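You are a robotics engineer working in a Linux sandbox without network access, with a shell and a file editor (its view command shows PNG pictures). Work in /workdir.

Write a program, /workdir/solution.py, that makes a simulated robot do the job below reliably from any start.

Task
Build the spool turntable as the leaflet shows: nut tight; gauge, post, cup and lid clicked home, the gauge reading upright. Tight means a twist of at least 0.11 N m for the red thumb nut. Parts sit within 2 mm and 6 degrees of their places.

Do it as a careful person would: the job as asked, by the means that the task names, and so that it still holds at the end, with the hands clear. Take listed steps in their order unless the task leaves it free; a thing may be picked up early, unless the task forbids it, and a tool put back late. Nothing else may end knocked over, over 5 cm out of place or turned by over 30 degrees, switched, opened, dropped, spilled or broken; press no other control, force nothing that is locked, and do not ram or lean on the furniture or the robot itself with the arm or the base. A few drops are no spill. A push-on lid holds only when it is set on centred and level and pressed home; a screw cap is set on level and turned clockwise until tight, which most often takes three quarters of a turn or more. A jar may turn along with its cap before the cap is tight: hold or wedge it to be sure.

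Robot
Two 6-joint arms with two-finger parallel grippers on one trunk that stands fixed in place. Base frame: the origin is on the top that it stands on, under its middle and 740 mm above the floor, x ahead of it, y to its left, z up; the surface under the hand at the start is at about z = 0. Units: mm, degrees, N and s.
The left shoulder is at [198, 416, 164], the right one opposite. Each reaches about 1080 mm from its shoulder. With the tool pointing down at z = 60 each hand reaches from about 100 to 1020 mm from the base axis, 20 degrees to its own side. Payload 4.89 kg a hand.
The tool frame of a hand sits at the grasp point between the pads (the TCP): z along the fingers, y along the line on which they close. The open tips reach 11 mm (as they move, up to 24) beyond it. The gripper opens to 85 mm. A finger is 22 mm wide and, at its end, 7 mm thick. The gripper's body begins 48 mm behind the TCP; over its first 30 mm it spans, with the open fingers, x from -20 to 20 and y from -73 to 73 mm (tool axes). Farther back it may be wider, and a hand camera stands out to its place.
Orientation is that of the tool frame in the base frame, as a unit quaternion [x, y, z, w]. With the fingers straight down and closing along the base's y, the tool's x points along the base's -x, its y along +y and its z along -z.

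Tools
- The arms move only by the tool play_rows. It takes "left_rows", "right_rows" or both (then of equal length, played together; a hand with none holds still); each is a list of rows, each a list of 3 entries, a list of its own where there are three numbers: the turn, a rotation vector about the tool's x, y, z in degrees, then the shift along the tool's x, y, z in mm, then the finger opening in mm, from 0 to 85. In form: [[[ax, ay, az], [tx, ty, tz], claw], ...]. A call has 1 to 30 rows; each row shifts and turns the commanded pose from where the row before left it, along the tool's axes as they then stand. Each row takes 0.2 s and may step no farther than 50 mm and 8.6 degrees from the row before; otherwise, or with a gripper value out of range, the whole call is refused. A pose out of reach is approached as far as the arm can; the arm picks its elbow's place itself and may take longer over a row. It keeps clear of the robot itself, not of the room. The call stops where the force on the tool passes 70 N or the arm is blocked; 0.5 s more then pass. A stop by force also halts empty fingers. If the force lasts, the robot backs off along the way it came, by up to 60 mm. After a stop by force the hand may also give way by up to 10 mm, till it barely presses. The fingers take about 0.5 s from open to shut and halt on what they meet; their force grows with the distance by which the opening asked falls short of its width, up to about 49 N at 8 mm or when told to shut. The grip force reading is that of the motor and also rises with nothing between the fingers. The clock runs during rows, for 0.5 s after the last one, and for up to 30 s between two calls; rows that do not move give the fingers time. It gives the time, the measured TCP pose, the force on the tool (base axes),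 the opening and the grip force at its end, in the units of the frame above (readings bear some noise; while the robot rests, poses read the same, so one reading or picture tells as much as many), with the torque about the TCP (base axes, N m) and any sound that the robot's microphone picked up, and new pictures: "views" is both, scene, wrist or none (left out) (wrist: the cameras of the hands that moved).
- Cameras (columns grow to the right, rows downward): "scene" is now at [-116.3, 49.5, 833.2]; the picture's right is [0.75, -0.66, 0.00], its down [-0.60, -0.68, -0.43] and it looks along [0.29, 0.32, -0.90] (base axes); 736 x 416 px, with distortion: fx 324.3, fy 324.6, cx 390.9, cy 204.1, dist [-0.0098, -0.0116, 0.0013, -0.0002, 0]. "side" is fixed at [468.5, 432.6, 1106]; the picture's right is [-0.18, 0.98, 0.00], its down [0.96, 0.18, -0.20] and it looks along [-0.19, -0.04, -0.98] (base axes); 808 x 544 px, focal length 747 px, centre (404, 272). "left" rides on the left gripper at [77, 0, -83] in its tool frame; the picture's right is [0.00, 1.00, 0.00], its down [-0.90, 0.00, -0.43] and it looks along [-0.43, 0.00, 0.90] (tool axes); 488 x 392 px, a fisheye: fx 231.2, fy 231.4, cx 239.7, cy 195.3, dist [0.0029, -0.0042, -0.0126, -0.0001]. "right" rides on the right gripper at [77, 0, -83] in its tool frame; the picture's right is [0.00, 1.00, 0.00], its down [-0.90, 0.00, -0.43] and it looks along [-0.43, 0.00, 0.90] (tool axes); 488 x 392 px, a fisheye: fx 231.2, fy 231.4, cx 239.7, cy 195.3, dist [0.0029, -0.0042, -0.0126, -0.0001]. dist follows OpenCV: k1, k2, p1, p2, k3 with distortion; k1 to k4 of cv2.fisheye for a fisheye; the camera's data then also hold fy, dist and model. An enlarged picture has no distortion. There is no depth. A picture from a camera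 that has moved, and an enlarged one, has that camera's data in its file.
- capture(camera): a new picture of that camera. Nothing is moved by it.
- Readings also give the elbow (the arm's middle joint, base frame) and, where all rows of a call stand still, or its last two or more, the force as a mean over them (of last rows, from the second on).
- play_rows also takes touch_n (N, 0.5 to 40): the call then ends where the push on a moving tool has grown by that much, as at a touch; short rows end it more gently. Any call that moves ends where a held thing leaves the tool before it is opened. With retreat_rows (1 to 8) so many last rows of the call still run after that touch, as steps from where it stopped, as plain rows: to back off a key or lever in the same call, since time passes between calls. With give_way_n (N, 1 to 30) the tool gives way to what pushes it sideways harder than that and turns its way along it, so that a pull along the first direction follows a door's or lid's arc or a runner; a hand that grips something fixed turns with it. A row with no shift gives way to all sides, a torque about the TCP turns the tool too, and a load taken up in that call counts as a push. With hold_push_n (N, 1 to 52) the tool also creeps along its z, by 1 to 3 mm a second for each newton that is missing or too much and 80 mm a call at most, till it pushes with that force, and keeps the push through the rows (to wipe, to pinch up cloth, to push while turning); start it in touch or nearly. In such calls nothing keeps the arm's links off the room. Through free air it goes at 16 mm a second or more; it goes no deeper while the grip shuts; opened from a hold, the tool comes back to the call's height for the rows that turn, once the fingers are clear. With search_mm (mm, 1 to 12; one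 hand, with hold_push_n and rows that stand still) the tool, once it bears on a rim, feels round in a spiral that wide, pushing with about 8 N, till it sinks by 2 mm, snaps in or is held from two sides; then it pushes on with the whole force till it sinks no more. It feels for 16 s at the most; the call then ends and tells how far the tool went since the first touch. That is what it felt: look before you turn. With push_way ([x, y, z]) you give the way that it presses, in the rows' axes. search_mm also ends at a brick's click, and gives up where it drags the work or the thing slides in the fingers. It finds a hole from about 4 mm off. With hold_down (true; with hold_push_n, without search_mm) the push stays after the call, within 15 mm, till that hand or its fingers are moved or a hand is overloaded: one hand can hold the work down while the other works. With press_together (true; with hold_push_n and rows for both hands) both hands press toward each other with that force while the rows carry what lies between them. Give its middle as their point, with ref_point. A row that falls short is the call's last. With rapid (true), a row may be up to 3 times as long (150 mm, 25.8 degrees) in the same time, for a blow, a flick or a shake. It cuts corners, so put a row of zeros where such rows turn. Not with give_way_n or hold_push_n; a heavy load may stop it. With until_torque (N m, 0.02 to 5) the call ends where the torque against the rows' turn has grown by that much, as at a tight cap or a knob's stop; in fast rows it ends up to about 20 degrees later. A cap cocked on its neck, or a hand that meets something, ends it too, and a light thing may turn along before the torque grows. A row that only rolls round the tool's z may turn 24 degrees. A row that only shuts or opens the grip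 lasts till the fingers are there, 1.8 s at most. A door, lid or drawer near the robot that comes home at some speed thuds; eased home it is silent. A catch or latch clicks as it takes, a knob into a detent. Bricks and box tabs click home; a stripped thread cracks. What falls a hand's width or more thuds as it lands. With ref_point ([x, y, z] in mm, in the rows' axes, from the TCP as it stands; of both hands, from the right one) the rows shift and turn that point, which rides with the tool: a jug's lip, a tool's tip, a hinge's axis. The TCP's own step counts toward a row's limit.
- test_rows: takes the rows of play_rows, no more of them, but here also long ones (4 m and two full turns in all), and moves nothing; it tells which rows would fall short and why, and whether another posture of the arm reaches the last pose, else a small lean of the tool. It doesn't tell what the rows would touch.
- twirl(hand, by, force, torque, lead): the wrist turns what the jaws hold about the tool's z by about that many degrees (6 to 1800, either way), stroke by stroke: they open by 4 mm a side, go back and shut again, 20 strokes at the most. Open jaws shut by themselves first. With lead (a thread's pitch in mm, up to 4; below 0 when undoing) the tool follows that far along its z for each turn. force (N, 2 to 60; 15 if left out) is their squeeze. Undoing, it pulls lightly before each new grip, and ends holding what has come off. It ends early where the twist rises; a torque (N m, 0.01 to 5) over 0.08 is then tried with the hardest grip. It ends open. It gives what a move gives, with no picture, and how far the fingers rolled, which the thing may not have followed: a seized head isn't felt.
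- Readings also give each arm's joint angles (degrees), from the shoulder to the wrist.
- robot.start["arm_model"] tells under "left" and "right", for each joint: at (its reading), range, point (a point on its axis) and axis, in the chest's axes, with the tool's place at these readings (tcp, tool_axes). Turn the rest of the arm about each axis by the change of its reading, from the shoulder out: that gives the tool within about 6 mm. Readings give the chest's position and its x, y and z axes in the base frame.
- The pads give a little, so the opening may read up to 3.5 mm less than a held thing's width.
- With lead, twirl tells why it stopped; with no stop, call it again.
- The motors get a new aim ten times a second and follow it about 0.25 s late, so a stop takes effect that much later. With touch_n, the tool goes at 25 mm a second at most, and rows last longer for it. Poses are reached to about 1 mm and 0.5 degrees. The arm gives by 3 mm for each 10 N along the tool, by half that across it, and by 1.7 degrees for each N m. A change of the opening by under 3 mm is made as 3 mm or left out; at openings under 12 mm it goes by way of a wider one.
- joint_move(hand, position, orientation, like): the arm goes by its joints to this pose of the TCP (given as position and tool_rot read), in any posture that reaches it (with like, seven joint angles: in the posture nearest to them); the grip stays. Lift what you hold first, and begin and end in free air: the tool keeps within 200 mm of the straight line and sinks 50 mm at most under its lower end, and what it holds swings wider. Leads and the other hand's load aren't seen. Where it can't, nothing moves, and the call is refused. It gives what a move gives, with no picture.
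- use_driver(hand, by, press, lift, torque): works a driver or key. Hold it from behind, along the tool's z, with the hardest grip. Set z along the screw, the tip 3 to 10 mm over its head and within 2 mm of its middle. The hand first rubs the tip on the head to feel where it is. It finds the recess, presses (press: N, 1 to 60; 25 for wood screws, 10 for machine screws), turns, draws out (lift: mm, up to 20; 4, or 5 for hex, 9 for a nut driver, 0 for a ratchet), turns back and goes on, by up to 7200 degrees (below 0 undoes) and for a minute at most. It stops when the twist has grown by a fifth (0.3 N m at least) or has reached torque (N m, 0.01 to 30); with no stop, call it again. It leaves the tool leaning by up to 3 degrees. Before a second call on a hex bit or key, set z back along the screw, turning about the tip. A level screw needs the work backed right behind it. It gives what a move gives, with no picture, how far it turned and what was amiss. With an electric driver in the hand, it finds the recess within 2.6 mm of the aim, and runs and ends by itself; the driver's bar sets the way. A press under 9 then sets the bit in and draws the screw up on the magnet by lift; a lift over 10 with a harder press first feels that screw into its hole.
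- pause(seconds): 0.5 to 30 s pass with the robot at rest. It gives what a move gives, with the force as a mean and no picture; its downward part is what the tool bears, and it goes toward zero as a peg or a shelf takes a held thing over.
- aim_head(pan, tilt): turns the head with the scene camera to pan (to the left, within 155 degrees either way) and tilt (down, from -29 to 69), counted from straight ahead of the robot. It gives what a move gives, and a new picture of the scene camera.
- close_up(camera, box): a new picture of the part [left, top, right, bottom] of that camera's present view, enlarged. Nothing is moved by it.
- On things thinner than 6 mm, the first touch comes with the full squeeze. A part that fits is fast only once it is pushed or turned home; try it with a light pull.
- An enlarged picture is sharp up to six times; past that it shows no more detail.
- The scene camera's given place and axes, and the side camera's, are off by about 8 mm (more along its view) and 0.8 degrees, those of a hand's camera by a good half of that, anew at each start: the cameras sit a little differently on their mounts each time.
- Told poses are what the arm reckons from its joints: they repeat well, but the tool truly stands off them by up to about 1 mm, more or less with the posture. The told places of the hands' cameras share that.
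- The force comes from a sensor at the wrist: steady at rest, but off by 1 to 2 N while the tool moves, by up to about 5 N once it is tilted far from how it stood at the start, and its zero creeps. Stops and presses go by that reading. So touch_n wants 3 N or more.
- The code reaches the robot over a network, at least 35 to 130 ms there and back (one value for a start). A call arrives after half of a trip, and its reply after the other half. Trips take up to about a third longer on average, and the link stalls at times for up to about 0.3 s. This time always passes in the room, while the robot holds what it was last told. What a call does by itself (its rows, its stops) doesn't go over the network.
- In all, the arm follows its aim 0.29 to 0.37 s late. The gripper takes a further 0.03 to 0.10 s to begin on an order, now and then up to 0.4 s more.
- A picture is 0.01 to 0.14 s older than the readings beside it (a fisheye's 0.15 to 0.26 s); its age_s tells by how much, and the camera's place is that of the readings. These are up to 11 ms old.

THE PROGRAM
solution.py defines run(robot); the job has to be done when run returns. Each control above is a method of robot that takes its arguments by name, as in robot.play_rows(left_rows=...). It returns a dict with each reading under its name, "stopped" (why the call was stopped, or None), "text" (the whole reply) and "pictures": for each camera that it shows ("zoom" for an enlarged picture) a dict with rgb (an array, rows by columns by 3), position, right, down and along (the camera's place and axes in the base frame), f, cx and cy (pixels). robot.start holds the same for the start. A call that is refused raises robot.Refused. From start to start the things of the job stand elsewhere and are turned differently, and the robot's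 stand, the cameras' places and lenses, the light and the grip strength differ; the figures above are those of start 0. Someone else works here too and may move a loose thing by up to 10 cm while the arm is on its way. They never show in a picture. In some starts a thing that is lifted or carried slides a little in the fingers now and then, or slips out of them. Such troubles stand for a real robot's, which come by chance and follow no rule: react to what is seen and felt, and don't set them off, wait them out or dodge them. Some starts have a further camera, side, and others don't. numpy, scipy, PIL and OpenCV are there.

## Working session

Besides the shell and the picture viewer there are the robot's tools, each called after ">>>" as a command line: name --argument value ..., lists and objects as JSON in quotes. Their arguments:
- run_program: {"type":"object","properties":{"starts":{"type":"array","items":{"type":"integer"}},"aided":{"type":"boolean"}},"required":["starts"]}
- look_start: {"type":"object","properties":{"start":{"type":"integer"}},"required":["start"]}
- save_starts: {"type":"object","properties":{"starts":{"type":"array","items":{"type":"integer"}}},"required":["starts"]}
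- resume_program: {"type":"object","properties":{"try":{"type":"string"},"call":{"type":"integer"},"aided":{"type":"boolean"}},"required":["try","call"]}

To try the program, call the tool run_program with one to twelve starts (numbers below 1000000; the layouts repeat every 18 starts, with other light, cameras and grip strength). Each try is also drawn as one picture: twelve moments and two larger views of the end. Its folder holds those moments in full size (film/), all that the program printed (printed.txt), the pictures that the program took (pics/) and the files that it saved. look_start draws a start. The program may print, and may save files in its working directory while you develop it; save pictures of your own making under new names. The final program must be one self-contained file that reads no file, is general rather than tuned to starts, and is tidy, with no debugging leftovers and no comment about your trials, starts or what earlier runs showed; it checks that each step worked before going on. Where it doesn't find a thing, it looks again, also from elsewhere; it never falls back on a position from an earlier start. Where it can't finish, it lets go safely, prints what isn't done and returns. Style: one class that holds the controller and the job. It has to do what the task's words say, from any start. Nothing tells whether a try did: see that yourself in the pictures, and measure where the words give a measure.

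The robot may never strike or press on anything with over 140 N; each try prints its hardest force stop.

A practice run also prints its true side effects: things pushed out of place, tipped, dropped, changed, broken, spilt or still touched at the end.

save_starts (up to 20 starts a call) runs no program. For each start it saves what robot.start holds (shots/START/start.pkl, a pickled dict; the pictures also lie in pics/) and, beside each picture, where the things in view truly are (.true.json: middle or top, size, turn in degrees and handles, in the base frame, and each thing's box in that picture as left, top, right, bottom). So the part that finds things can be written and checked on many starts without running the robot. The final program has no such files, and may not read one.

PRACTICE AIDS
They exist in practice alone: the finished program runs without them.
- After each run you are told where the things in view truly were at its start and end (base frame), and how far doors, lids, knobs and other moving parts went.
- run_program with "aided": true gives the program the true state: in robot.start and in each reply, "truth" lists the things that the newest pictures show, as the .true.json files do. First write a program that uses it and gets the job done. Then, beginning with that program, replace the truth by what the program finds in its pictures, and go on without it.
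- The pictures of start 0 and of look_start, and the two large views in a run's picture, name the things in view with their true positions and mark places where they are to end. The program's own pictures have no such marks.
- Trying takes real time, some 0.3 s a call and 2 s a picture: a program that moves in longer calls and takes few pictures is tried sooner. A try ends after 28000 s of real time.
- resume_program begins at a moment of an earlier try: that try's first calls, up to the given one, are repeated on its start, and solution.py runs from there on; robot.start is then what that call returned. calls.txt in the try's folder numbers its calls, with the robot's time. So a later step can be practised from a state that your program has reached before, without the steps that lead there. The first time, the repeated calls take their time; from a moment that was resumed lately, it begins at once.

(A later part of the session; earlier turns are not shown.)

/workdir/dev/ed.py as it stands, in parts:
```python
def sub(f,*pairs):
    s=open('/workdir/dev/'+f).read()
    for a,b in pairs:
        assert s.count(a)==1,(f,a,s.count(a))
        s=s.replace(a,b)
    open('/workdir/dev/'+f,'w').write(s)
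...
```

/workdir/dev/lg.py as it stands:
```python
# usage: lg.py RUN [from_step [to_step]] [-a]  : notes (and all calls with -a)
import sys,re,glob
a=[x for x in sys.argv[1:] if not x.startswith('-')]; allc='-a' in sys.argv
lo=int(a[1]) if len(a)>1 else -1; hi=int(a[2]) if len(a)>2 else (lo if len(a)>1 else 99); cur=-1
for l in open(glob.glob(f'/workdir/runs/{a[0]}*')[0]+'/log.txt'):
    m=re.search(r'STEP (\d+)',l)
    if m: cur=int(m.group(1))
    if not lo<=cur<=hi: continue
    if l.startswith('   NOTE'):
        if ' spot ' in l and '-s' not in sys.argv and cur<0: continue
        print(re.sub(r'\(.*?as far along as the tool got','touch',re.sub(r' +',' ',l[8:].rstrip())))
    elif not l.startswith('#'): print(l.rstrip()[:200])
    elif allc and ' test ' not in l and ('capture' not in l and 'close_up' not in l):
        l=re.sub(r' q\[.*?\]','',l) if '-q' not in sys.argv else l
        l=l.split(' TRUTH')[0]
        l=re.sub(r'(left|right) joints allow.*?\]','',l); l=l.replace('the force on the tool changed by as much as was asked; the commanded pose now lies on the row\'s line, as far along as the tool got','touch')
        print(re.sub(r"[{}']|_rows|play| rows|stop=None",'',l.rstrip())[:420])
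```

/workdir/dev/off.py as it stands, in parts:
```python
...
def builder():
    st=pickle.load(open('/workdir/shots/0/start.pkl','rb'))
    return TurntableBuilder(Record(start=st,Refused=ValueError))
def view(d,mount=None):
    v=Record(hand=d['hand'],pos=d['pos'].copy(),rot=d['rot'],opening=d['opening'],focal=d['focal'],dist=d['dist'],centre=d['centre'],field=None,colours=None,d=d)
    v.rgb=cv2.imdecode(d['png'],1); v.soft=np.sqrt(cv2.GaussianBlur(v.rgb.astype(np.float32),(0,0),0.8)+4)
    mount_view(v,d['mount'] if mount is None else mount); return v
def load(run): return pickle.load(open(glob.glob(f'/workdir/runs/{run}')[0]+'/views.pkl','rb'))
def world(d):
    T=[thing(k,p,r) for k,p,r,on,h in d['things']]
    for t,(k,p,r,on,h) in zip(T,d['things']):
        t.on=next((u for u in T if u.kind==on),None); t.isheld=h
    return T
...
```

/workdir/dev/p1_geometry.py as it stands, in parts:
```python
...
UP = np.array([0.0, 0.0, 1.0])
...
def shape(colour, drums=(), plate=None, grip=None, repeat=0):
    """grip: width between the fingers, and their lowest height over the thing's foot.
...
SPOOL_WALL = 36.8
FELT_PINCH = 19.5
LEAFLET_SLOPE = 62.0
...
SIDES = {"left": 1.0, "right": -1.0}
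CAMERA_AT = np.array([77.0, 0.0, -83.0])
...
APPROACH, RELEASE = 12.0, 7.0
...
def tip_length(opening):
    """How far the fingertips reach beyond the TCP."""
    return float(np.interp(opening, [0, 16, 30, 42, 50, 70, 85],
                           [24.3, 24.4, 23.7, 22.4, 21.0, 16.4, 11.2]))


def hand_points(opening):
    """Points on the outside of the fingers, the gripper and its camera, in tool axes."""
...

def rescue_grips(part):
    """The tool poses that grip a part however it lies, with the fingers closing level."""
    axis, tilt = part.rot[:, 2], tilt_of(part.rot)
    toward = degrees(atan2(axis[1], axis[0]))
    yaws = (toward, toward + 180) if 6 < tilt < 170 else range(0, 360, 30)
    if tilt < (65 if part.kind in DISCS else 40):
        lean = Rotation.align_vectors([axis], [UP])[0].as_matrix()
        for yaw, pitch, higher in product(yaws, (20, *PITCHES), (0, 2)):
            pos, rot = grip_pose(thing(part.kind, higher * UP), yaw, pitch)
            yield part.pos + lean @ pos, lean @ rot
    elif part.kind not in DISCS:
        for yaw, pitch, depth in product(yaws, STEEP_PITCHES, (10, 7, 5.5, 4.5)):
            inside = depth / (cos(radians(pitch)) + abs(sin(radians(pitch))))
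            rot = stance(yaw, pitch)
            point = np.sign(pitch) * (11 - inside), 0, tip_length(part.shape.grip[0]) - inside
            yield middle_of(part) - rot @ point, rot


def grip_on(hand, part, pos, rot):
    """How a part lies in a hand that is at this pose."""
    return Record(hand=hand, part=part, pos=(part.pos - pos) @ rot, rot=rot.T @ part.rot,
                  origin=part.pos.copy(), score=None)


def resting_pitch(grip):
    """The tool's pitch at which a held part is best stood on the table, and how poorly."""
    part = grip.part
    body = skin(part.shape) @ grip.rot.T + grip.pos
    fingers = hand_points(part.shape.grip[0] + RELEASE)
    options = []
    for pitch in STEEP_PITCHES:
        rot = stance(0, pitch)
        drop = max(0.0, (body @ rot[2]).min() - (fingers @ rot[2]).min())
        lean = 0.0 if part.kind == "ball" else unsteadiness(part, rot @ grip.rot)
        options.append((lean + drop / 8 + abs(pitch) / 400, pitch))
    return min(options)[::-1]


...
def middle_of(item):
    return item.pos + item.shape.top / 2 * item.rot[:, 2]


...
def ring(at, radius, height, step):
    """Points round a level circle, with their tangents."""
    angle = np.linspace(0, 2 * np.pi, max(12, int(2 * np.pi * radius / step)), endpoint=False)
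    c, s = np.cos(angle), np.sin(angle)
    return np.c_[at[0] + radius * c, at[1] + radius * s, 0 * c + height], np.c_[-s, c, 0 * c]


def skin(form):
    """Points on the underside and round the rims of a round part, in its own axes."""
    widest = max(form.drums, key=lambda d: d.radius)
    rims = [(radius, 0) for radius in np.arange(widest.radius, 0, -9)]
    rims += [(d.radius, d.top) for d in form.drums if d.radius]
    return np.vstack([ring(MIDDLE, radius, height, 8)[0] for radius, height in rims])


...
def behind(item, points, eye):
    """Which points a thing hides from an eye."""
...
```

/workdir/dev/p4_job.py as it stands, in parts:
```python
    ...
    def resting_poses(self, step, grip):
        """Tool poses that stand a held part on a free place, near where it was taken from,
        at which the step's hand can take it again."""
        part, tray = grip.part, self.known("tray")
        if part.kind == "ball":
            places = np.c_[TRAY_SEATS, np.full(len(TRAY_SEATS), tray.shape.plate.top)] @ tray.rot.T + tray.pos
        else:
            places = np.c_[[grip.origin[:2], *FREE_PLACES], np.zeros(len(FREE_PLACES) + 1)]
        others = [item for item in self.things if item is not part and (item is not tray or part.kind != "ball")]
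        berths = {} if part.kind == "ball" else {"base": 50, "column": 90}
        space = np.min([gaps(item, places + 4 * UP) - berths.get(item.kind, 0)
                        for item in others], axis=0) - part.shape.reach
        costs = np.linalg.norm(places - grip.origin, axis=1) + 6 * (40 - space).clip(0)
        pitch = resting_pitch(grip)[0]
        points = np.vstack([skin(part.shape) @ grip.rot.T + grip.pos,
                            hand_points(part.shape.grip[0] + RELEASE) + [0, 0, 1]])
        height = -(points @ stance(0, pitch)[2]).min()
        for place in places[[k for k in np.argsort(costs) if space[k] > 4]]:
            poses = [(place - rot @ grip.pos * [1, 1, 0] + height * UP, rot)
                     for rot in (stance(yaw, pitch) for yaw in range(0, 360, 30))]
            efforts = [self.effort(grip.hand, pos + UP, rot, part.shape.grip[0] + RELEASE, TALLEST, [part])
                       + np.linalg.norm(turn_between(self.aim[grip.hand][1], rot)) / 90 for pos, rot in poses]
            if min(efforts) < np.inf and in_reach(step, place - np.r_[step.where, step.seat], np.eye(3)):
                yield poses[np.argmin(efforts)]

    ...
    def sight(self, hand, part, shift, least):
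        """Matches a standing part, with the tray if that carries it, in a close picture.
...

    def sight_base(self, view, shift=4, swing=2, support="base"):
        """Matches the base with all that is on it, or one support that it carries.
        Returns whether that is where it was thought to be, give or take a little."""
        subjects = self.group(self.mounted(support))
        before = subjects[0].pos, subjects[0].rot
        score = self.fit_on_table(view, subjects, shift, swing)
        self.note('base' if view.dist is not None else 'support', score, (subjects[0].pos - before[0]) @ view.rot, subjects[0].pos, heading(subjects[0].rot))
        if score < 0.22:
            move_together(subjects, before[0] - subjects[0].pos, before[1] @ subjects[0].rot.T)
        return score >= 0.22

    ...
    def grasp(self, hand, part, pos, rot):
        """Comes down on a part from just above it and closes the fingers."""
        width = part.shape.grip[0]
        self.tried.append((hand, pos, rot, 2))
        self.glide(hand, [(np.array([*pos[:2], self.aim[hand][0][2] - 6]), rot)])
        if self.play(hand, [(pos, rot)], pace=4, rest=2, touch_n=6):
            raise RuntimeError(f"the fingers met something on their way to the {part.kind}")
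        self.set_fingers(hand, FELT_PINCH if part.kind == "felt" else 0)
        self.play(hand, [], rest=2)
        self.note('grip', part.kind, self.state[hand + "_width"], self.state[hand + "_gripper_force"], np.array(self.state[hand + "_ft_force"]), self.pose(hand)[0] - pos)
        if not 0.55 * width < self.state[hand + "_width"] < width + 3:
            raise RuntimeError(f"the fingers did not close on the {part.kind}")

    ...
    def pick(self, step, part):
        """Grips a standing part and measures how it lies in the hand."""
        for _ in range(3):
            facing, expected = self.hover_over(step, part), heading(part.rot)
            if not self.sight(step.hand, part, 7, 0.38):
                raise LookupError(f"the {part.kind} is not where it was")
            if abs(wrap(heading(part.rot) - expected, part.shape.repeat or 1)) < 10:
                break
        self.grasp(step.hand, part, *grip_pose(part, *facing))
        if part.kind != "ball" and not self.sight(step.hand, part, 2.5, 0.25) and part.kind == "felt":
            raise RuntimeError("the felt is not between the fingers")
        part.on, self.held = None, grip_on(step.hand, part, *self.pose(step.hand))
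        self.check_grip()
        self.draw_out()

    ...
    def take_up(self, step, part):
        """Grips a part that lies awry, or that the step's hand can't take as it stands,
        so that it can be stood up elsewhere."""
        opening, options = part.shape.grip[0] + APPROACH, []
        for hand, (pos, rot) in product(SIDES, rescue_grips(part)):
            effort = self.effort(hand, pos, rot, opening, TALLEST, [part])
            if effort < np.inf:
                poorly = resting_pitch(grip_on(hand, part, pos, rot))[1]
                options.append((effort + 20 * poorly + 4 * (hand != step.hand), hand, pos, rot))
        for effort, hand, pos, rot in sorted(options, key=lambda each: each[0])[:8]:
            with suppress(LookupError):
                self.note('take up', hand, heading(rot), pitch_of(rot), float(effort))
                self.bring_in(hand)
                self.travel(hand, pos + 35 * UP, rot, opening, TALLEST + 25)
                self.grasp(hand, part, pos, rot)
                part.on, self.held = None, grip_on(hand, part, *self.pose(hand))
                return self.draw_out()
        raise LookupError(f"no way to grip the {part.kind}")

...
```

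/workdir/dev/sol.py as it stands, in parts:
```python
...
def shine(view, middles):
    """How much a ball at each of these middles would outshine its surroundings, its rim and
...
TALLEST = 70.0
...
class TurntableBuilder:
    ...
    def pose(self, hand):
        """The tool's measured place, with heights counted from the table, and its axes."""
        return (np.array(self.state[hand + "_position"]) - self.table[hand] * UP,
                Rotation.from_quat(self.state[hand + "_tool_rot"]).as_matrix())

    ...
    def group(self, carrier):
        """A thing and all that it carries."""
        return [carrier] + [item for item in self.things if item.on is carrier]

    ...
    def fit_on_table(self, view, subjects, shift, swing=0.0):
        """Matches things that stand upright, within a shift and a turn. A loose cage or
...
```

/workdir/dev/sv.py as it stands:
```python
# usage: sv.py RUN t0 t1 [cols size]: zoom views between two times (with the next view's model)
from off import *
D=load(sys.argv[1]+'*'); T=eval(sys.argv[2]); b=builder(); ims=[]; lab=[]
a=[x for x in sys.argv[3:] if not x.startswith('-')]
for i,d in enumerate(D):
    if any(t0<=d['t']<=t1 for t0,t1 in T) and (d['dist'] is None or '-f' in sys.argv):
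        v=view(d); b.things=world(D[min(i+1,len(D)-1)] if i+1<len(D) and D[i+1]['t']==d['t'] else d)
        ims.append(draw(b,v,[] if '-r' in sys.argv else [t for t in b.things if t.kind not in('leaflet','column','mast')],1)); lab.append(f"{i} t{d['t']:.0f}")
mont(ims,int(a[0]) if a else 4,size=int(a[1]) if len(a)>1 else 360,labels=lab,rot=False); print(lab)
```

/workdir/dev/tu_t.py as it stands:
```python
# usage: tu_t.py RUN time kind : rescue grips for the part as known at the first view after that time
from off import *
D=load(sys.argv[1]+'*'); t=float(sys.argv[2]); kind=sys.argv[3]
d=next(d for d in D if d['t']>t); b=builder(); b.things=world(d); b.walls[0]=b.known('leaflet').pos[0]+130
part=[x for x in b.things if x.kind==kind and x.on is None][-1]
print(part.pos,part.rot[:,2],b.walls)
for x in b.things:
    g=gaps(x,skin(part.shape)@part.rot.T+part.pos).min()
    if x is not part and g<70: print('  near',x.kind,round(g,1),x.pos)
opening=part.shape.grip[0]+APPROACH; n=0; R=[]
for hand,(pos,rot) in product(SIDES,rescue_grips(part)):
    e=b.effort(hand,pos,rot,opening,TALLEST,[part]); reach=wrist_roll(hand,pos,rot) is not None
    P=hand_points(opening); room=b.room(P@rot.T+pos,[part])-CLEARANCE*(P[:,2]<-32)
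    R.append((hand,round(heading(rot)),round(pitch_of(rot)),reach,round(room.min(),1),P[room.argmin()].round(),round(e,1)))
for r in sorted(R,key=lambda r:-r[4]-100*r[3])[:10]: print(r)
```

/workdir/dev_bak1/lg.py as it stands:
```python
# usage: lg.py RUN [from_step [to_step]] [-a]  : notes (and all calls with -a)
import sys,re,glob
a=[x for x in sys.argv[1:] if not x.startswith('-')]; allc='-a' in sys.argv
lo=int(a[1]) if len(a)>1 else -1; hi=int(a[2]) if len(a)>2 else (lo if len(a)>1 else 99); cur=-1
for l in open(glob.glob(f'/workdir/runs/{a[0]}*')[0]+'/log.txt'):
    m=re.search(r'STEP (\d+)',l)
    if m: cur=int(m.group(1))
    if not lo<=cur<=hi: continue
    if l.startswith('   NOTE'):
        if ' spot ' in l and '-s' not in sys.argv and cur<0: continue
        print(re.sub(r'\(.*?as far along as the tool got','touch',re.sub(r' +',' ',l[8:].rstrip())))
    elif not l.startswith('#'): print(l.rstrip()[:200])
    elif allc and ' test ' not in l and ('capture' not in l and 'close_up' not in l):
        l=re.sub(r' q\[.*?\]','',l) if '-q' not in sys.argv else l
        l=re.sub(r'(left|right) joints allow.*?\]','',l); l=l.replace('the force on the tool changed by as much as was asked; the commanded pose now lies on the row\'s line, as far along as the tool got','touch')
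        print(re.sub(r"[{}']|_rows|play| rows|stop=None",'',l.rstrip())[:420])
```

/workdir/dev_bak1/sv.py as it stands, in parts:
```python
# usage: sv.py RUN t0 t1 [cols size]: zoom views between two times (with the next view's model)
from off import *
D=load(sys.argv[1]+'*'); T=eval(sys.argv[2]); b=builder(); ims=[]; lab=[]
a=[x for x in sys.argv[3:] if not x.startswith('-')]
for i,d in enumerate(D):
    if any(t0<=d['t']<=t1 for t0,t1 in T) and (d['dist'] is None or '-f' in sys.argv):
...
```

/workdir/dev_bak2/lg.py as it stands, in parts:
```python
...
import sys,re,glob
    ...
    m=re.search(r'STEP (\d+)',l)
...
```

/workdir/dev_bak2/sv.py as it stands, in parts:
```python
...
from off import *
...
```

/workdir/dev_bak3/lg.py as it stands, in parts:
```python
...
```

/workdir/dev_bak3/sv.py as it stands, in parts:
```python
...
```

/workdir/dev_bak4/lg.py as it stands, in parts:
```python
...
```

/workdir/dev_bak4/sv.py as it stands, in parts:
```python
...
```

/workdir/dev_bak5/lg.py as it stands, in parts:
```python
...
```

```bash
cd /workdir && cp -r dev dev_bak6 && cd dev && cat ed.py | head -30 && python3 - <<'E'
from ed import *
sub('p1_geometry.py',
('''def rescue_grips(part):
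    """The tool poses that grip a part however it lies, with the fingers closing level."""
''','''def grip_width(part, rot):
    """How wide a part is between fingers that take it in this orientation."""
    return part.shape.top if abs(part.rot[:, 2] @ rot[:, 1]) > 0.7 else part.shape.grip[0]


def rescue_grips(part):
    """The tool poses that grip a part however it lies, with the fingers closing level:
    across it or, if it lies on its side, also from end to end."""
'''),
('''    yaws = (toward, toward + 180) if 6 < tilt < 170 else range(0, 360, 30)
''','''    yaws = toward + np.arange(0, 360, 90 if 75 < tilt < 105 else 180 if 6 < tilt < 170 else 30)
'''),
('''tip_length(part.shape.grip[0]) - inside
''','''tip_length(grip_width(part, rot)) - inside
'''),
('''                  origin=part.pos.copy(), score=None)''','''                  width=grip_width(part, rot), origin=part.pos.copy(), score=None)'''),
('''    fingers = hand_points(part.shape.grip[0] + RELEASE)
''','''    fingers = hand_points(grip.width + RELEASE)
'''),
('FELT_PINCH = 19.5','FELT_PINCH = 2.5'),
)
sub('p4_job.py',
('''        berths = {} if part.kind == "ball" else {"base": 50, "column": 90}''','''        berths = {} if part.kind == "ball" else {"leaflet": 20, "base": 50, "column": 90}'''),
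('''        pitch = resting_pitch(grip)[0]
        points = np.vstack([skin(part.shape) @ grip.rot.T + grip.pos,
                            hand_points(part.shape.grip[0] + RELEASE) + [0, 0, 1]])
''','''        pitch, opening = resting_pitch(grip)[0], grip.width + RELEASE
        points = np.vstack([skin(part.shape) @ grip.rot.T + grip.pos, hand_points(opening) + [0, 0, 1]])
'''),
('''pos + UP, rot, part.shape.grip[0] + RELEASE, TALLEST, [part])''','''pos + UP, rot, opening, TALLEST, [part])'''),
('''        width = part.shape.grip[0]
        self.tried.append((hand, pos, rot, 2))''','''        width = grip_width(part, rot)
        self.tried.append((hand, pos, rot, 2))'''),
('''FELT_PINCH if part.kind == "felt" else 0''','''width - FELT_PINCH if part.kind == "felt" else 0'''),
('''        opening, options = part.shape.grip[0] + APPROACH, []
        for hand, (pos, rot) in product(SIDES, rescue_grips(part)):
            effort = self.effort(hand, pos, rot, opening, TALLEST, [part])
''','''        options = []
        for hand, (pos, rot) in product(SIDES, rescue_grips(part)):
            effort = self.effort(hand, pos, rot, grip_width(part, rot) + APPROACH, TALLEST, [part])
'''),
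('''pos + 35 * UP, rot, opening, TALLEST + 25)''','''pos + 35 * UP, rot, grip_width(part, rot) + APPROACH, TALLEST + 25)'''),
('''    def sight_base(self, view''','''    def screened(self, hand, part):
        """Whether other things hide much of a part from the hand's camera."""
        pos, rot = self.pose(hand)
        rim = ring(part.pos, part.shape.reach + 2, middle_of(part)[2], 4)[0]
        hidden = [behind(item, rim, pos + rot @ CAMERA_AT) for item in self.things if item is not part]
        return np.any(hidden, axis=0).mean() > 0.2

    def sight_base(self, view'''),
('''            if not self.sight(step.hand, part, 7, 0.38):''','''            if not self.sight(step.hand, part, 7, 0.38) and not self.screened(step.hand, part):'''),
)
sub('tu_t.py',("    e=b.effort(","    opening=grip_width(part,rot)+APPROACH\n    e=b.effort("))
E
./build.sh t_rec.py t_run.py t_drop.py; for c in "041_start120 1630 post" "041_start124 2035 post" "041_start128 448 pod"; do echo "== $c"; python3 tu_t.py $c | grep "^(" | cut -c1-170 | head -4; done
```

```text
def sub(f,*pairs):
    s=open('/workdir/dev/'+f).read()
    for a,b in pairs:
        assert s.count(a)==1,(f,a,s.count(a))
        s=s.replace(a,b)
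    open('/workdir/dev/'+f,'w').write(s)
def between(f,a,b,new):
    s=open('/workdir/dev/'+f).read(); i=s.index(a); j=s.index(b,i) if b else len(s)
    open('/workdir/dev/'+f,'w').write(s[:i]+new+s[j:])
== 041_start120 1630 post
('left', 19, 0, True, np.float64(-3.3), array([-11.,  30.,  19.]), inf)
('right', 19, 0, True, np.float64(-3.3), array([-11.,  30.,  19.]), inf)
('left', 19, -5, True, np.float64(-3.7), array([-11.,  30.,  11.]), inf)
('left', 19, 0, True, np.float64(-3.7), array([11., 30., 11.]), inf)
== 041_start124 2035 post
('left', -48, 0, True, np.float64(6.2), array([-11., -30.,  19.]), np.float64(3.3))
('left', 132, 0, True, np.float64(6.2), array([-11., -30.,  19.]), np.float64(4.2))
('right', -48, 0, True, np.float64(6.2), array([-11., -30.,  19.]), np.float64(4.0))
('right', 132, 0, True, np.float64(6.2), array([-11., -30.,  19.]), np.float64(3.6))
== 041_start128 448 pod
('left', -14, -5, True, np.float64(7.0), array([-11.,  33.,  21.]), 3.0)
('left', -14, -5, True, np.float64(5.8), array([-11.,  33.,  21.]), 3.0)
('left', -14, -10, True, np.float64(4.9), array([-21.,  70., -48.]), np.float64(3.5))
('left', -14, -5, True, np.float64(4.0), array([-11.,  33.,  21.]), np.float64(3.4))
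```

>>> run_program --starts '[124,127,128,120,119,121]' --aided true

```text
start 124: the program ran to its end; ended at 2278 s after 1123 calls; force stops 0; side effects: none; picture: runs/042_start124/film.png
truly, at the start (base frame, mm): turntable base middle [243.0, 418.0, 31.0], turned -82.0 degrees; race disc middle [66.0, 595.0, 7.0], turned -121.0 degrees; ball cage middle [88.0, 755.0, 7.0], turned -80.0 degrees; spool platter middle [183.0, 224.0, 10.0], turned -94.0 degrees; sample spool middle [419.0, 111.0, 22.0], turned -90.0 degrees; steel ball middle [289.0, 691.0, 13.0], turned -74.0 degrees; steel ball middle [302.0, 647.0, 13.0], turned -74.0 degrees; steel ball middle [315.0, 603.0, 13.0], turned -74.0 degrees; steel ball middle [334.0, 704.0, 13.0], turned -74.0 degrees; steel ball middle [346.0, 660.0, 13.0], turned -74.0 degrees; steel ball middle [359.0, 616.0, 13.0], turned -74.0 degrees; felt plug middle [302.0, 189.0, 9.0], turned -57.0 degrees; desiccant pod middle [288.0, 798.0, 20.0], turned -110.0 degrees; desiccant pod middle [467.0, 688.0, 20.0], turned -115.0 degrees; red thumb nut middle [3.0, 174.0, 7.0], turned -71.0 degrees; wiper post middle [316.0, 259.0, 24.0], turned -60.0 degrees
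truly, at the end (base frame, mm): turntable base middle [271.0, 410.0, 31.0], turned -90.0 degrees; race disc middle [271.0, 435.0, 19.0], turned 176.0 degrees; ball cage middle [271.0, 434.0, 22.0], turned -148.0 degrees; spool platter middle [271.0, 435.0, 40.0], turned 177.0 degrees; sample spool middle [271.0, 434.0, 58.0], turned 0.0 degrees; steel ball middle [240.0, 450.0, 23.0], turned 162.0 degrees; steel ball middle [303.0, 455.0, 23.0], turned -86.0 degrees; steel ball middle [273.0, 398.0, 23.0], turned 167.0 degrees; steel ball middle [241.0, 416.0, 23.0], turned -115.0 degrees; steel ball middle [270.0, 471.0, 23.0], turned -74.0 degrees; steel ball middle [303.0, 418.0, 23.0], turned -149.0 degrees; felt plug middle [313.0, 330.0, 72.0], turned 149.0 degrees; desiccant pod middle [321.0, 501.0, 32.0], turned -140.0 degrees; desiccant pod middle [220.0, 500.0, 32.0], turned 152.0 degrees; red thumb nut middle [271.0, 435.0, 58.0], turned -150.0 degrees; wiper post middle [313.0, 330.0, 36.0], turned -60.0 degrees
troubles: ['574s the fingers did not close on the pod'] cpu 333
dropped at steps [0, 2, 9, 15, 16, 17]

start 127: the program ran to its end; ended at 2399 s after 1206 calls; force stops 0; side effects: none; picture: runs/042_start127/film.png
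truly, at the start (base frame, mm): turntable base middle [258.0, 436.0, 31.0], turned -102.0 degrees; race disc middle [188.0, 628.0, 7.0], turned -89.0 degrees; ball cage middle [173.0, 758.0, 7.0], turned -72.0 degrees; spool platter middle [143.0, 231.0, 10.0], turned -92.0 degrees; sample spool middle [463.0, 147.0, 22.0], turned -107.0 degrees; steel ball middle [282.0, 711.0, 13.0], turned -92.0 degrees; steel ball middle [280.0, 666.0, 13.0], turned -92.0 degrees; steel ball middle [278.0, 620.0, 13.0], turned -92.0 degrees; steel ball middle [328.0, 710.0, 13.0], turned -92.0 degrees; steel ball middle [326.0, 664.0, 13.0], turned -92.0 degrees; steel ball middle [324.0, 618.0, 13.0], turned -92.0 degrees; felt plug middle [357.0, 237.0, 9.0], turned -76.0 degrees; desiccant pod middle [281.0, 774.0, 20.0], turned -85.0 degrees; desiccant pod middle [454.0, 779.0, 20.0], turned -120.0 degrees; red thumb nut middle [73.0, 134.0, 7.0], turned -69.0 degrees; wiper post middle [305.0, 271.0, 24.0], turned -79.0 degrees
truly, at the end (base frame, mm): turntable base middle [280.0, 419.0, 31.0], turned -103.0 degrees; race disc middle [286.0, 443.0, 19.0], turned -123.0 degrees; ball cage middle [286.0, 444.0, 22.0], turned -162.0 degrees; spool platter middle [286.0, 443.0, 40.0], turned 165.0 degrees; sample spool middle [285.0, 443.0, 58.0], turned -169.0 degrees; steel ball middle [260.0, 468.0, 23.0], turned -165.0 degrees; steel ball middle [321.0, 454.0, 23.0], turned -139.0 degrees; steel ball middle [279.0, 408.0, 23.0], turned -119.0 degrees; steel ball middle [252.0, 432.0, 23.0], turned 120.0 degrees; steel ball middle [295.0, 479.0, 23.0], turned -48.0 degrees; steel ball middle [314.0, 418.0, 23.0], turned 82.0 degrees; felt plug middle [302.0, 331.0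, 72.0], turned 17.0 degrees; desiccant pod middle [251.0, 519.0, 32.0], turned 124.0 degrees; desiccant pod middle [349.0, 496.0, 32.0], turned -12.0 degrees; red thumb nut middle [285.0, 443.0, 58.0], turned -106.0 degrees; wiper post middle [303.0, 331.0, 36.0], turned -107.0 degrees
troubles: ['901s the ball is not on its site'] cpu 324
dropped at steps [0, 3, 6, 8, 9, 10, 14, 15, 16, 17]

start 128: the program ran to its end; ended at 2212 s after 1084 calls; force stops 0; side effects: none; picture: runs/042_start128/film.png
truly, at the start (base frame, mm): turntable base middle [252.0, 443.0, 31.0], turned -81.0 degrees; race disc middle [100.0, 644.0, 7.0], turned -107.0 degrees; ball cage middle [149.0, 802.0, 7.0], turned -58.0 degrees; spool platter middle [60.0, 285.0, 10.0], turned -114.0 degrees; sample spool middle [420.0, 126.0, 22.0], turned -116.0 degrees; steel ball middle [291.0, 716.0, 13.0], turned -97.0 degrees; steel ball middle [286.0, 670.0, 13.0], turned -97.0 degrees; steel ball middle [280.0, 625.0, 13.0], turned -97.0 degrees; steel ball middle [337.0, 711.0, 13.0], turned -97.0 degrees; steel ball middle [331.0, 665.0, 13.0], turned -97.0 degrees; steel ball middle [326.0, 619.0, 13.0], turned -97.0 degrees; felt plug middle [342.0, 293.0, 9.0], turned -77.0 degrees; desiccant pod middle [222.0, 686.0, 20.0], turned -72.0 degrees; desiccant pod middle [262.0, 836.0, 20.0], turned -91.0 degrees; red thumb nut middle [160.0, 149.0, 7.0], turned -92.0 degrees; wiper post middle [216.0, 247.0, 24.0], turned -85.0 degrees
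truly, at the end (base frame, mm): turntable base middle [282.0, 410.0, 31.0], turned -81.0 degrees; race disc middle [279.0, 435.0, 19.0], turned 170.0 degrees; ball cage middle [279.0, 435.0, 22.0], turned -140.0 degrees; spool platter middle [279.0, 435.0, 40.0], turned 153.0 degrees; sample spool middle [279.0, 435.0, 58.0], turned -151.0 degrees; steel ball middle [245.0, 447.0, 23.0], turned -165.0 degrees; steel ball middle [307.0, 458.0, 23.0], turned -120.0 degrees; steel ball middle [285.0, 399.0, 23.0], turned 157.0 degrees; steel ball middle [252.0, 411.0, 23.0], turned -108.0 degrees; steel ball middle [273.0, 471.0, 23.0], turned -42.0 degrees; steel ball middle [313.0, 423.0, 23.0], turned 85.0 degrees; felt plug middle [337.0, 338.0, 72.0], turned -99.0 degrees; desiccant pod middle [218.0, 492.0, 32.0], turned -154.0 degrees; desiccant pod middle [317.0, 508.0, 32.0], turned -95.0 degrees; red thumb nut middle [278.0, 435.0, 58.0], turned -159.0 degrees; wiper post middle [337.0, 338.0, 36.0], turned -90.0 degrees
troubles: ['956s the ball is not where it was'] cpu 380
dropped at steps [1, 2, 3, 4, 6, 11, 12, 14, 16]

start 120: the program ran to its end; ended at 1224 s after 670 calls; force stops 0; side effects: none; picture: runs/042_start120/film.png
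truly, at the start (base frame, mm): turntable base middle [249.0, 432.0, 31.0], turned -69.0 degrees; race disc middle [156.0, 640.0, 7.0], turned -72.0 degrees; ball cage middle [146.0, 778.0, 7.0], turned -101.0 degrees; spool platter middle [97.0, 222.0, 10.0], turned -86.0 degrees; sample spool middle [367.0, 107.0, 22.0], turned -79.0 degrees; steel ball middle [272.0, 717.0, 13.0], turned -90.0 degrees; steel ball middle [271.0, 671.0, 13.0], turned -90.0 degrees; steel ball middle [271.0, 625.0, 13.0], turned -90.0 degrees; steel ball middle [318.0, 717.0, 13.0], turned -90.0 degrees; steel ball middle [317.0, 671.0, 13.0], turned -90.0 degrees; steel ball middle [317.0, 625.0, 13.0], turned -90.0 degrees; felt plug middle [265.0, 197.0, 9.0], turned -112.0 degrees; desiccant pod middle [258.0, 818.0, 20.0], turned -85.0 degrees; desiccant pod middle [386.0, 763.0, 20.0], turned -67.0 degrees; red thumb nut middle [86.0, 120.0, 7.0], turned -102.0 degrees; wiper post middle [234.0, 272.0, 24.0], turned -85.0 degrees
truly, at the end (base frame, mm): turntable base middle [264.0, 457.0, 31.0], turned -69.0 degrees; race disc middle [255.0, 480.0, 19.0], turned -106.0 degrees; ball cage middle [255.0, 479.0, 22.0], turned 171.0 degrees; spool platter middle [97.0, 222.0, 10.0], turned -86.0 degrees; sample spool middle [367.0, 107.0, 22.0], turned -79.0 degrees; steel ball middle [271.0, 718.0, 13.0], turned -91.0 degrees; steel ball middle [270.0, 672.0, 13.0], turned -90.0 degrees; steel ball middle [268.0, 444.0, 23.0], turned 100.0 degrees; steel ball middle [317.0, 717.0, 13.0], turned -91.0 degrees; steel ball middle [315.0, 671.0, 13.0], turned -91.0 degrees; steel ball middle [332.0, 606.0, 13.0], turned -119.0 degrees; felt plug middle [265.0, 197.0, 9.0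], turned -112.0 degrees; desiccant pod middle [278.0, 559.0, 32.0], turned -94.0 degrees; desiccant pod middle [185.0, 524.0, 32.0], turned -120.0 degrees; red thumb nut middle [86.0, 120.0, 7.0], turned -102.0 degrees; wiper post middle [234.0, 272.0, 24.0], turned -85.0 degrees
Stopped: the ball is not where it was.
Not mounted: ball, ball, ball, ball, ball, platter, nut, post, cup, felt, lid, spool.
troubles: ['884s the ball is not where it was', '923s the ball is not where it was', '963s the ball is not where it was', '1002s the ball is not where it was', '1042s the ball is not where it was', '1082s the ball is not where it was', '1121s the ball is not where it was', '1162s the ball is not where it was', '1202s the ball is not where it was', '1202s the ball is not where it was'] cpu 167
dropped at steps [3, 4, 5, 6]

start 119: the program ran to its end; ended at 2097 s after 1046 calls; force stops 0; side effects: none; picture: runs/042_start119/film.png
truly, at the start (base frame, mm): turntable base middle [250.0, 424.0, 31.0], turned -96.0 degrees; race disc middle [88.0, 546.0, 7.0], turned -103.0 degrees; ball cage middle [169.0, 781.0, 7.0], turned -44.0 degrees; spool platter middle [90.0, 280.0, 10.0], turned -85.0 degrees; sample spool middle [376.0, 106.0, 22.0], turned -82.0 degrees; steel ball middle [284.0, 699.0, 13.0], turned -89.0 degrees; steel ball middle [284.0, 653.0, 13.0], turned -89.0 degrees; steel ball middle [285.0, 607.0, 13.0], turned -89.0 degrees; steel ball middle [330.0, 699.0, 13.0], turned -89.0 degrees; steel ball middle [330.0, 653.0, 13.0], turned -89.0 degrees; steel ball middle [331.0, 607.0, 13.0], turned -89.0 degrees; felt plug middle [274.0, 207.0, 9.0], turned -117.0 degrees; desiccant pod middle [197.0, 664.0, 20.0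], turned -100.0 degrees; desiccant pod middle [279.0, 786.0, 20.0], turned -105.0 degrees; red thumb nut middle [158.0, 106.0, 7.0], turned -89.0 degrees; wiper post middle [296.0, 272.0, 24.0], turned -107.0 degrees
truly, at the end (base frame, mm): turntable base middle [265.0, 410.0, 31.0], turned -95.0 degrees; race disc middle [267.0, 435.0, 19.0], turned -146.0 degrees; ball cage middle [267.0, 435.0, 22.0], turned -95.0 degrees; spool platter middle [267.0, 435.0, 40.0], turned 155.0 degrees; sample spool middle [266.0, 435.0, 58.0], turned -142.0 degrees; steel ball middle [238.0, 456.0, 23.0], turned -178.0 degrees; steel ball middle [300.0, 451.0, 23.0], turned -136.0 degrees; steel ball middle [264.0, 400.0, 23.0], turned 151.0 degrees; steel ball middle [233.0, 421.0, 23.0], turned -151.0 degrees; steel ball middle [269.0, 473.0, 23.0], turned -91.0 degrees; steel ball middle [295.0, 415.0, 23.0], turned -177.0 degrees; felt plug middle [299.0, 326.0, 72.0], turned -129.0 degrees; desiccant pod middle [223.0, 505.0, 32.0], turned 129.0 degrees; desiccant pod middle [323.0, 496.0, 32.0], turned -168.0 degrees; red thumb nut middle [267.0, 434.0, 58.0], turned -173.0 degrees; wiper post middle [299.0, 326.0, 36.0], turned -83.0 degrees
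troubles: ['1022s the ball is not on its site'] cpu 343
dropped at steps [0, 1, 3, 4, 11, 12, 15, 17]

start 121: the program ran to its end; ended at 2536 s after 1197 calls; force stops 0; side effects: none; picture: runs/042_start121/film.png
truly, at the start (base frame, mm): turntable base middle [366.0, 433.0, 31.0], turned -96.0 degrees; race disc middle [245.0, 628.0, 7.0], turned -90.0 degrees; ball cage middle [221.0, 777.0, 7.0], turned -110.0 degrees; spool platter middle [174.0, 286.0, 10.0], turned -99.0 degrees; sample spool middle [531.0, 105.0, 22.0], turned -103.0 degrees; steel ball middle [375.0, 706.0, 13.0], turned -82.0 degrees; steel ball middle [381.0, 660.0, 13.0], turned -82.0 degrees; steel ball middle [388.0, 615.0, 13.0], turned -82.0 degrees; steel ball middle [420.0, 712.0, 13.0], turned -82.0 degrees; steel ball middle [427.0, 667.0, 13.0], turned -82.0 degrees; steel ball middle [433.0, 621.0, 13.0], turned -82.0 degrees; felt plug middle [393.0, 282.0, 9.0], turned -122.0 degrees; desiccant pod middle [372.0, 777.0, 20.0], turned -108.0 degrees; desiccant pod middle [546.0, 712.0, 20.0], turned -70.0 degrees; red thumb nut middle [375.0, 191.0, 7.0], turned -101.0 degrees; wiper post middle [405.0, 230.0, 24.0], turned -75.0 degrees
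truly, at the end (base frame, mm): turntable base middle [320.0, 411.0, 31.0], turned -96.0 degrees; race disc middle [323.0, 436.0, 19.0], turned -104.0 degrees; ball cage middle [323.0, 436.0, 22.0], turned 144.0 degrees; spool platter middle [323.0, 435.0, 40.0], turned 152.0 degrees; sample spool middle [323.0, 435.0, 58.0], turned -140.0 degrees; steel ball middle [294.0, 457.0, 23.0], turned -173.0 degrees; steel ball middle [356.0, 451.0, 23.0], turned -108.0 degrees; steel ball middle [318.0, 401.0, 23.0], turned -52.0 degrees; steel ball middle [289.0, 421.0, 23.0], turned -114.0 degrees; steel ball middle [327.0, 471.0, 23.0], turned 142.0 degrees; steel ball middle [351.0, 415.0, 23.0], turned 19.0 degrees; felt plug middle [353.0, 327.0, 72.0], turned -173.0 degrees; desiccant pod middle [380.0, 495.0, 32.0], turned -177.0 degrees; desiccant pod middle [281.0, 507.0, 32.0], turned -77.0 degrees; red thumb nut middle [323.0, 436.0, 58.0], turned 16.0 degrees; wiper post middle [353.0, 327.0, 36.0], turned 140.0 degrees
troubles: ['1374s no way to grip the ball'] cpu 344
dropped at steps [0, 1, 3, 4, 11, 12, 13, 14]
```

```bash
cd /workdir/dev && python3 lg.py 042_start120 6 -a | cut -c1-170 | sed -n 1,75p
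```

```text
#431 825s STEP 6 ball
#431 825s plan ball (60, 0) 5.85
#433 832.4  left: 30, claw 28.0 -> [312.8, 620.8, 61.4] F[0.3, -0.3, 0.5] T[0.03, 0.05, 0.03] w27.9 g0.1 
#434 833.3  left: 1, claw 28.0 -> [312.8, 620.8, 61.4] F[0.3, -0.3, 0.5] T[0.02, 0.05, 0.02] w27.9 g0.1 
#435 833s sight ball 0.57 True [-0.73 0.07 0. ] -0.0
#436 835.0  left: 4, claw 28.0 -> [312.0, 620.2, 55.3] F[0.8, -0.5, 1.1] T[0.05, 0.13, 0.03] w27.9 g0.0 
#437 837.3  left: 8, claw 28.0, touch_n: 6 -> [311.9, 621.3, 33.9] F[0.2, -0.6, 1.2] T[0.07, 0.03, 0.02] w27.9 g0.0 
#438 838.8  left: 3, claw 0.0 -> [312.0, 621.3, 33.8] F[0.1, -0.3, 1.3] T[0.02, 0.02, 0.02] w16.1 g42.6 
#439 839.9  left: 2, claw 0.0 -> [311.9, 621.3, 33.8] F[0.3, -0.3, 1.1] T[0.03, 0.05, 0.01] w16.1 g42.8 
#439 840s grip ball 16.1 42.8 [ 0.3 -0.3 1.1] [-1.49 0.84 -0.76]
#441 844.3  left: 7, claw 24.1 -> [339.9, 587.9, 46.5] F[1.1, 0.2, 0.5] T[-0.05, 0.16, 0.0] w23.9 g0.1 
#441 844s TROUBLE the ball slipped INJECTED 0.16
 at mount_next:1968 > insert:1759 > take_aim:1743 > travel:863 > glide:2120 RuntimeError
#442 845.8  left: 3, claw 30.9 -> [339.9, 587.9, 46.4] F[0.8, -0.1, 0.4] T[-0.02, 0.13, 0.0] w31.3 g0.0 
#444 848.6  left: 10, claw 30.9 -> [339.9, 587.8, 124.9] F[0.9, -0.2, 0.5] T[0.01, 0.14, -0.01] w31.3 g0.1 
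#446 853.5  left: 19, claw 85.0 -> [288.5, 469.5, 146.8] F[1.2, -0.2, 2.0] T[0.05, 0.12, -0.03] w85.2 g0.0 
#447 854s base 0.64 [-0.4 -0.93 -0.1 ] [263.74 456.04 0. ] -68.56
#449 858.6  left: 21, claw 85.0 -> [367.6, 586.6, 147.3] F[0.2, -0.8, 1.5] T[0.09, -0.02, 0.0] w85.2 g0.0 
#450 860.2  left: 4, claw 85.0 -> [369.1, 584.6, 148.4] F[0.3, 0.0, 1.1] T[-0.03, 0.04, 0.01] w85.2 g0.1 
#451 860s outlook left -40
#451 860s stranger [247.27 461.06 37.5 ] 2.48
#451 860s stranger [329.27 603.06 13. ] 1.14
#451 860s stranger [273.27 435.06 29. ] 0.93
#451 860s stranger [237.27 451.06 23. ] 0.53
#451 860s stranger [387.27 691.06 8. ] 0.42
#451 860s stranger [251.27 517.06 29. ] 0.36
#451 860s stranger [389.27 579.06 8. ] 0.29
#451 860s stranger [267.27 477.06 34. ] 0.29
#451 860s stranger [281.27 505.06 23. ] 0.27
#451 860s stranger [387.27 675.06 8. ] 0.24
#453 864.1  left: 13, claw 85.0 -> [344.3, 589.0, 83.5] F[1.0, -0.4, 0.7] T[0.04, 0.14, 0.02] w85.2 g0.0 
#456 869.5  left: 23, claw 85.0 -> [343.8, 588.8, 83.6] F[0.7, -0.5, 0.8] T[0.05, 0.1, 0.03] w85.2 g0.1 
#457 870s stranger [336.62 600.95 13. ] 0.32
#457 870s made out ball 0.61 [331.19 606.24 5. ] [array([2.3]), array([3.02])]
#457 870s plan ball (105, 0) 6.62
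#459 876.0  left: 23, claw 85.0 -> [288.9, 468.0, 147.0] F[0.8, 0.2, 1.5] T[-0.02, 0.07, -0.02] w85.2 g0.0 
#460 876s base 0.64 [ 0.24 -0.1 0.06] [263.56 455.85 0. ] -68.63
#462 876s placed 0.74 True [-0.38 0.27 -0.86] 0.0
#463 876s placed True 0.82 [1.94]
#463 876s plan ball (105, 0) 6.62
#465 884.0  left: 28, claw 28.0 -> [332.5, 601.2, 60.2] F[0.5, -0.2, 0.6] T[0.01, 0.08, 0.03] w27.9 g0.1 
#466 884s sight ball 0.56 False [-0.1 -0.66 0. ] -0.0
#466 884s TROUBLE the ball is not where it was
 at mount_next:1967 > pick:1719 LookupError
#467 885.6  left: 3, claw 34.9 -> [332.5, 601.2, 60.1] F[0.6, -0.4, 0.5] T[0.04, 0.09, 0.03] w34.7 g0.1 
#469 888.1  left: 9, claw 34.9 -> [332.8, 601.3, 126.3] F[0.7, -0.1, 0.5] T[-0.02, 0.1, 0.0] w34.7 g0.1 
#471 894.5  left: 25, claw 85.0 -> [288.7, 467.9, 146.9] F[0.6, -0.5, 1.6] T[0.06, 0.05, -0.03] w85.2 g0.0 
#472 894s base 0.65 [-0.12 0.14 -0.03] [263.62 456.03 0. ] -68.58
#474 899.9  left: 22, claw 85.0 -> [357.1, 602.9, 148.3] F[0.6, -0.7, 1.1] T[0.07, 0.05, 0.0] w85.2 g0.0 
#475 900s outlook left -40
#475 900s stranger [243.19 454.24 29. ] 2.77
#475 900s stranger [331.19 602.24 13. ] 1.15
#475 900s stranger [277.19 438.24 29. ] 0.91
#475 900s stranger [249.19 520.24 29. ] 0.55
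#475 900s stranger [255.19 462.24 37.5 ] 0.44
#475 900s stranger [269.19 426.24 20. ] 0.41
#475 900s stranger [283.19 514.24 29. ] 0.39
#475 900s stranger [387.19 690.24 8. ] 0.36
#475 900s stranger [293.19 474.24 23. ] 0.31
#475 900s stranger [267.19 478.24 34. ] 0.25
#477 903.6  left: 12, claw 85.0 -> [331.2, 606.0, 88.7] F[1.2, -0.4, 0.8] T[0.03, 0.18, 0.02] w85.2 g0.1 
#480 909.0  left: 23, claw 85.0 -> [331.0, 605.8, 88.8] F[0.8, -0.7, 1.2] T[0.08, 0.11, 0.02] w85.2 g0.0 
#481 909s stranger [330.69 606.24 13. ] 1.77
#481 909s made out ball 0.66 [331.14 606.04 5. ] [array([2.56]), array([2.76])]
#481 909s plan ball (105, 0) 6.62
#483 915.5  left: 24, claw 85.0 -> [288.7, 468.3, 147.1] F[1.0, -0.3, 1.3] T[0.05, 0.11, -0.02] w85.2 g0.0 
#484 916s base 0.64 [0.03 0.02 0.01] [263.58 456.03 0. ] -68.53
#486 916s placed 0.74 True [-0.67 0.42 -0.63] 0.0
#487 916s placed True 0.8 [1.98]
#487 916s plan ball (105, 0) 6.62
#489 923.4  left: 28, claw 28.0 -> [332.2, 601.3, 59.3] F[1.0, 0.2, 0.6] T[-0.05, 0.14, 0.02] w27.6 g0.0 
#490 923s sight ball 0.58 False [ 0.04 -0.41 0. ] -0.0
#490 923s TROUBLE the ball is not where it was
 at mount_next:1967 > pick:1719 LookupError
#491 925.0  left: 3, claw 34.6 -> [332.1, 601.2, 59.3] F[1.3, 0.2, 1.0] T[-0.04, 0.19, 0.02] w34.4 g0.0 
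```

```bash
cd /workdir/dev && python3 sv.py 042_start120 "[(830,834),(868,871),(883,885),(922,924)]" 3 400 -r
```

```text
['120 t833', '124 t870', '129 t884', '138 t923']
```

View /tmp/a.png

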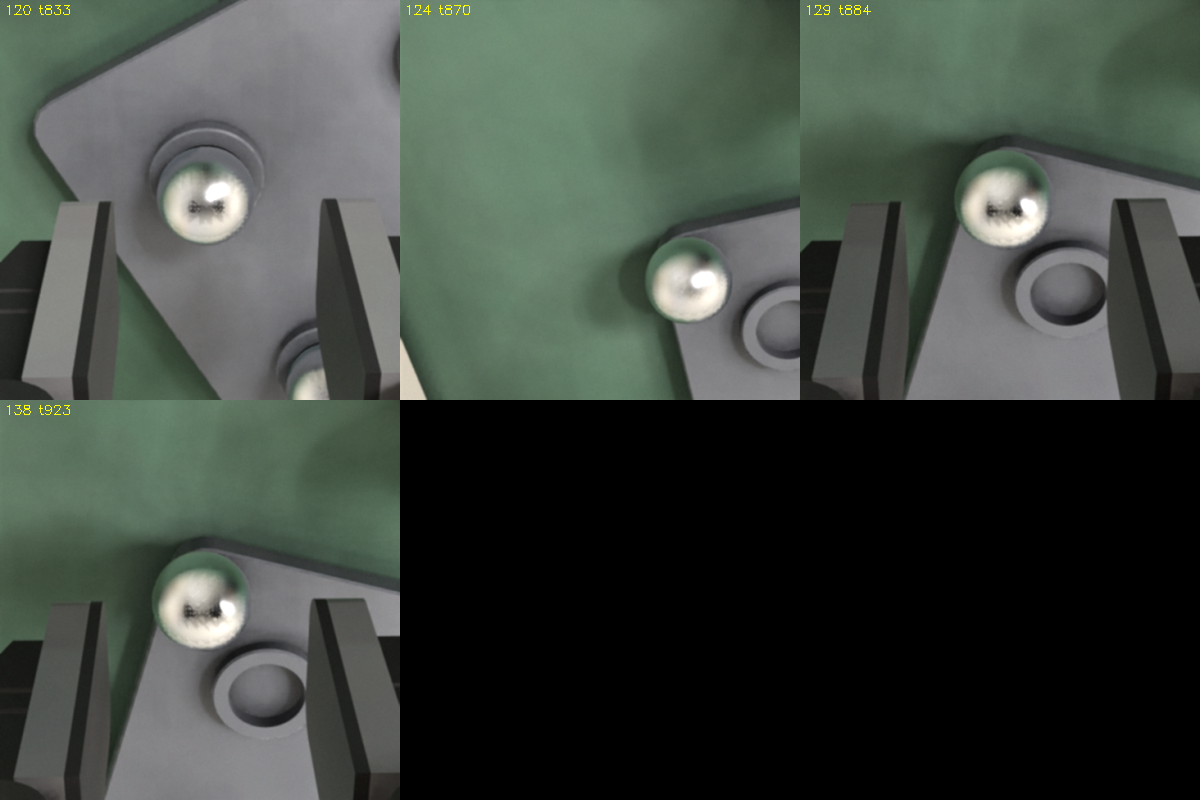

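```bash
cd /workdir/dev && cat > gl_t3.py <<'E'
from off import *
b=builder(); R=[];E=[]
for run in sorted(glob.glob('/workdir/runs/04[0-2]_*')):
    try: D=pickle.load(open(run+'/views.pkl','rb'))
    except Exception: continue
    r=[]
    for k,d in enumerate(D):
        if d['dist'] is not None or not 26<d['opening']<30 or d['hand']!='left' and 0: continue
        b.things=world(d)
        if any(t.isheld for t in b.things): continue
        balls=[t for t in b.things if t.kind=='ball' and (t.on is None or t.on.kind=='tray')]
        if not balls: continue
        tip=d['pos']+d['rot'][:,2]*24
        ball=min(balls,key=lambda t:hypot(*(t.pos-tip)[:2]))
        if hypot(*(ball.pos-tip)[:2])>14: continue
        v=view(d); sub=b.group(ball.on or ball); s=b.fit_on_table(v,sub,7)
        g=float(shine(v,ball.pos[None]+8*UP)[0]); r.append(round(g,2)); R.append((g,s,run[-12:],d['t'],ball.on is not None))
    print(run[-12:],r)
    del D
E
python3 gl_t3.py
```

```text
040_start129 [2.58, 2.5, 2.57, 2.24, 2.53, 2.35]
040_start130 [3.26, 2.93, 2.45, 2.9, 2.64, 2.63]
040_start131 [3.18, 2.95, 3.08, 2.63, 2.74, 2.81]
040_start132 [3.02, 2.58, 3.01, 2.85, 2.87, 2.64]
040_start133 [2.13, 2.71, 2.82, 2.75, 2.3, 2.43]
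040_start134 [2.9, 2.41, 2.8, 2.49, 2.61, 2.55]
040_start135 [3.06, 2.45, 2.89, 2.34, 2.47, 2.41]
040_start136 [2.9, 2.4, 2.99, 2.74, 2.4, 2.5]
041_start120 [2.28, 2.68, 2.71, 2.58, 2.37, 2.24, 2.59]
041_start122 [3.22, 2.68, 3.11, 2.63, 3.06, 2.82, 2.91, 2.57]
041_start123 [2.88, 2.47, 2.51, 2.43, 3.22, 2.5, 1.93, 2.59, 2.76]
041_start124 [3.01, 2.71, 2.36, 3.07, 2.69, 2.07, 2.34, 2.54]
041_start125 [2.82, 2.51, 2.67, 2.74, 2.42, 2.39, 2.59]
041_start126 [2.56, 1.83, 2.64, 3.03, 2.08, 2.63, 2.43]
041_start127 [2.53, 2.42, 0.98, 0.99, 0.98, 0.98, 0.98, 0.98, 0.99, 0.99, 0.98]
041_start128 []
042_start119 [2.96, 2.25, 2.43, 2.16, 2.58, 2.4]
042_start120 [2.53, 2.02, 2.65, 1.46, 1.16, 1.18, 1.17, 1.37, 1.18, 1.16, 1.15, 1.17]
042_start121 [2.83, 2.86, 2.72, 2.61, 2.32, 2.53]
042_start124 [3.13, 2.67, 2.9, 2.56, 2.56, 3.9, 2.39]
042_start127 [2.27, 2.19, 2.23, 2.67, 2.29, 3.75, 2.22, 2.27, 2.3, 1.81]
042_start128 [0.99, 3.02, 2.95, 2.68, 2.34, 2.77, 2.33, 2.21]
```

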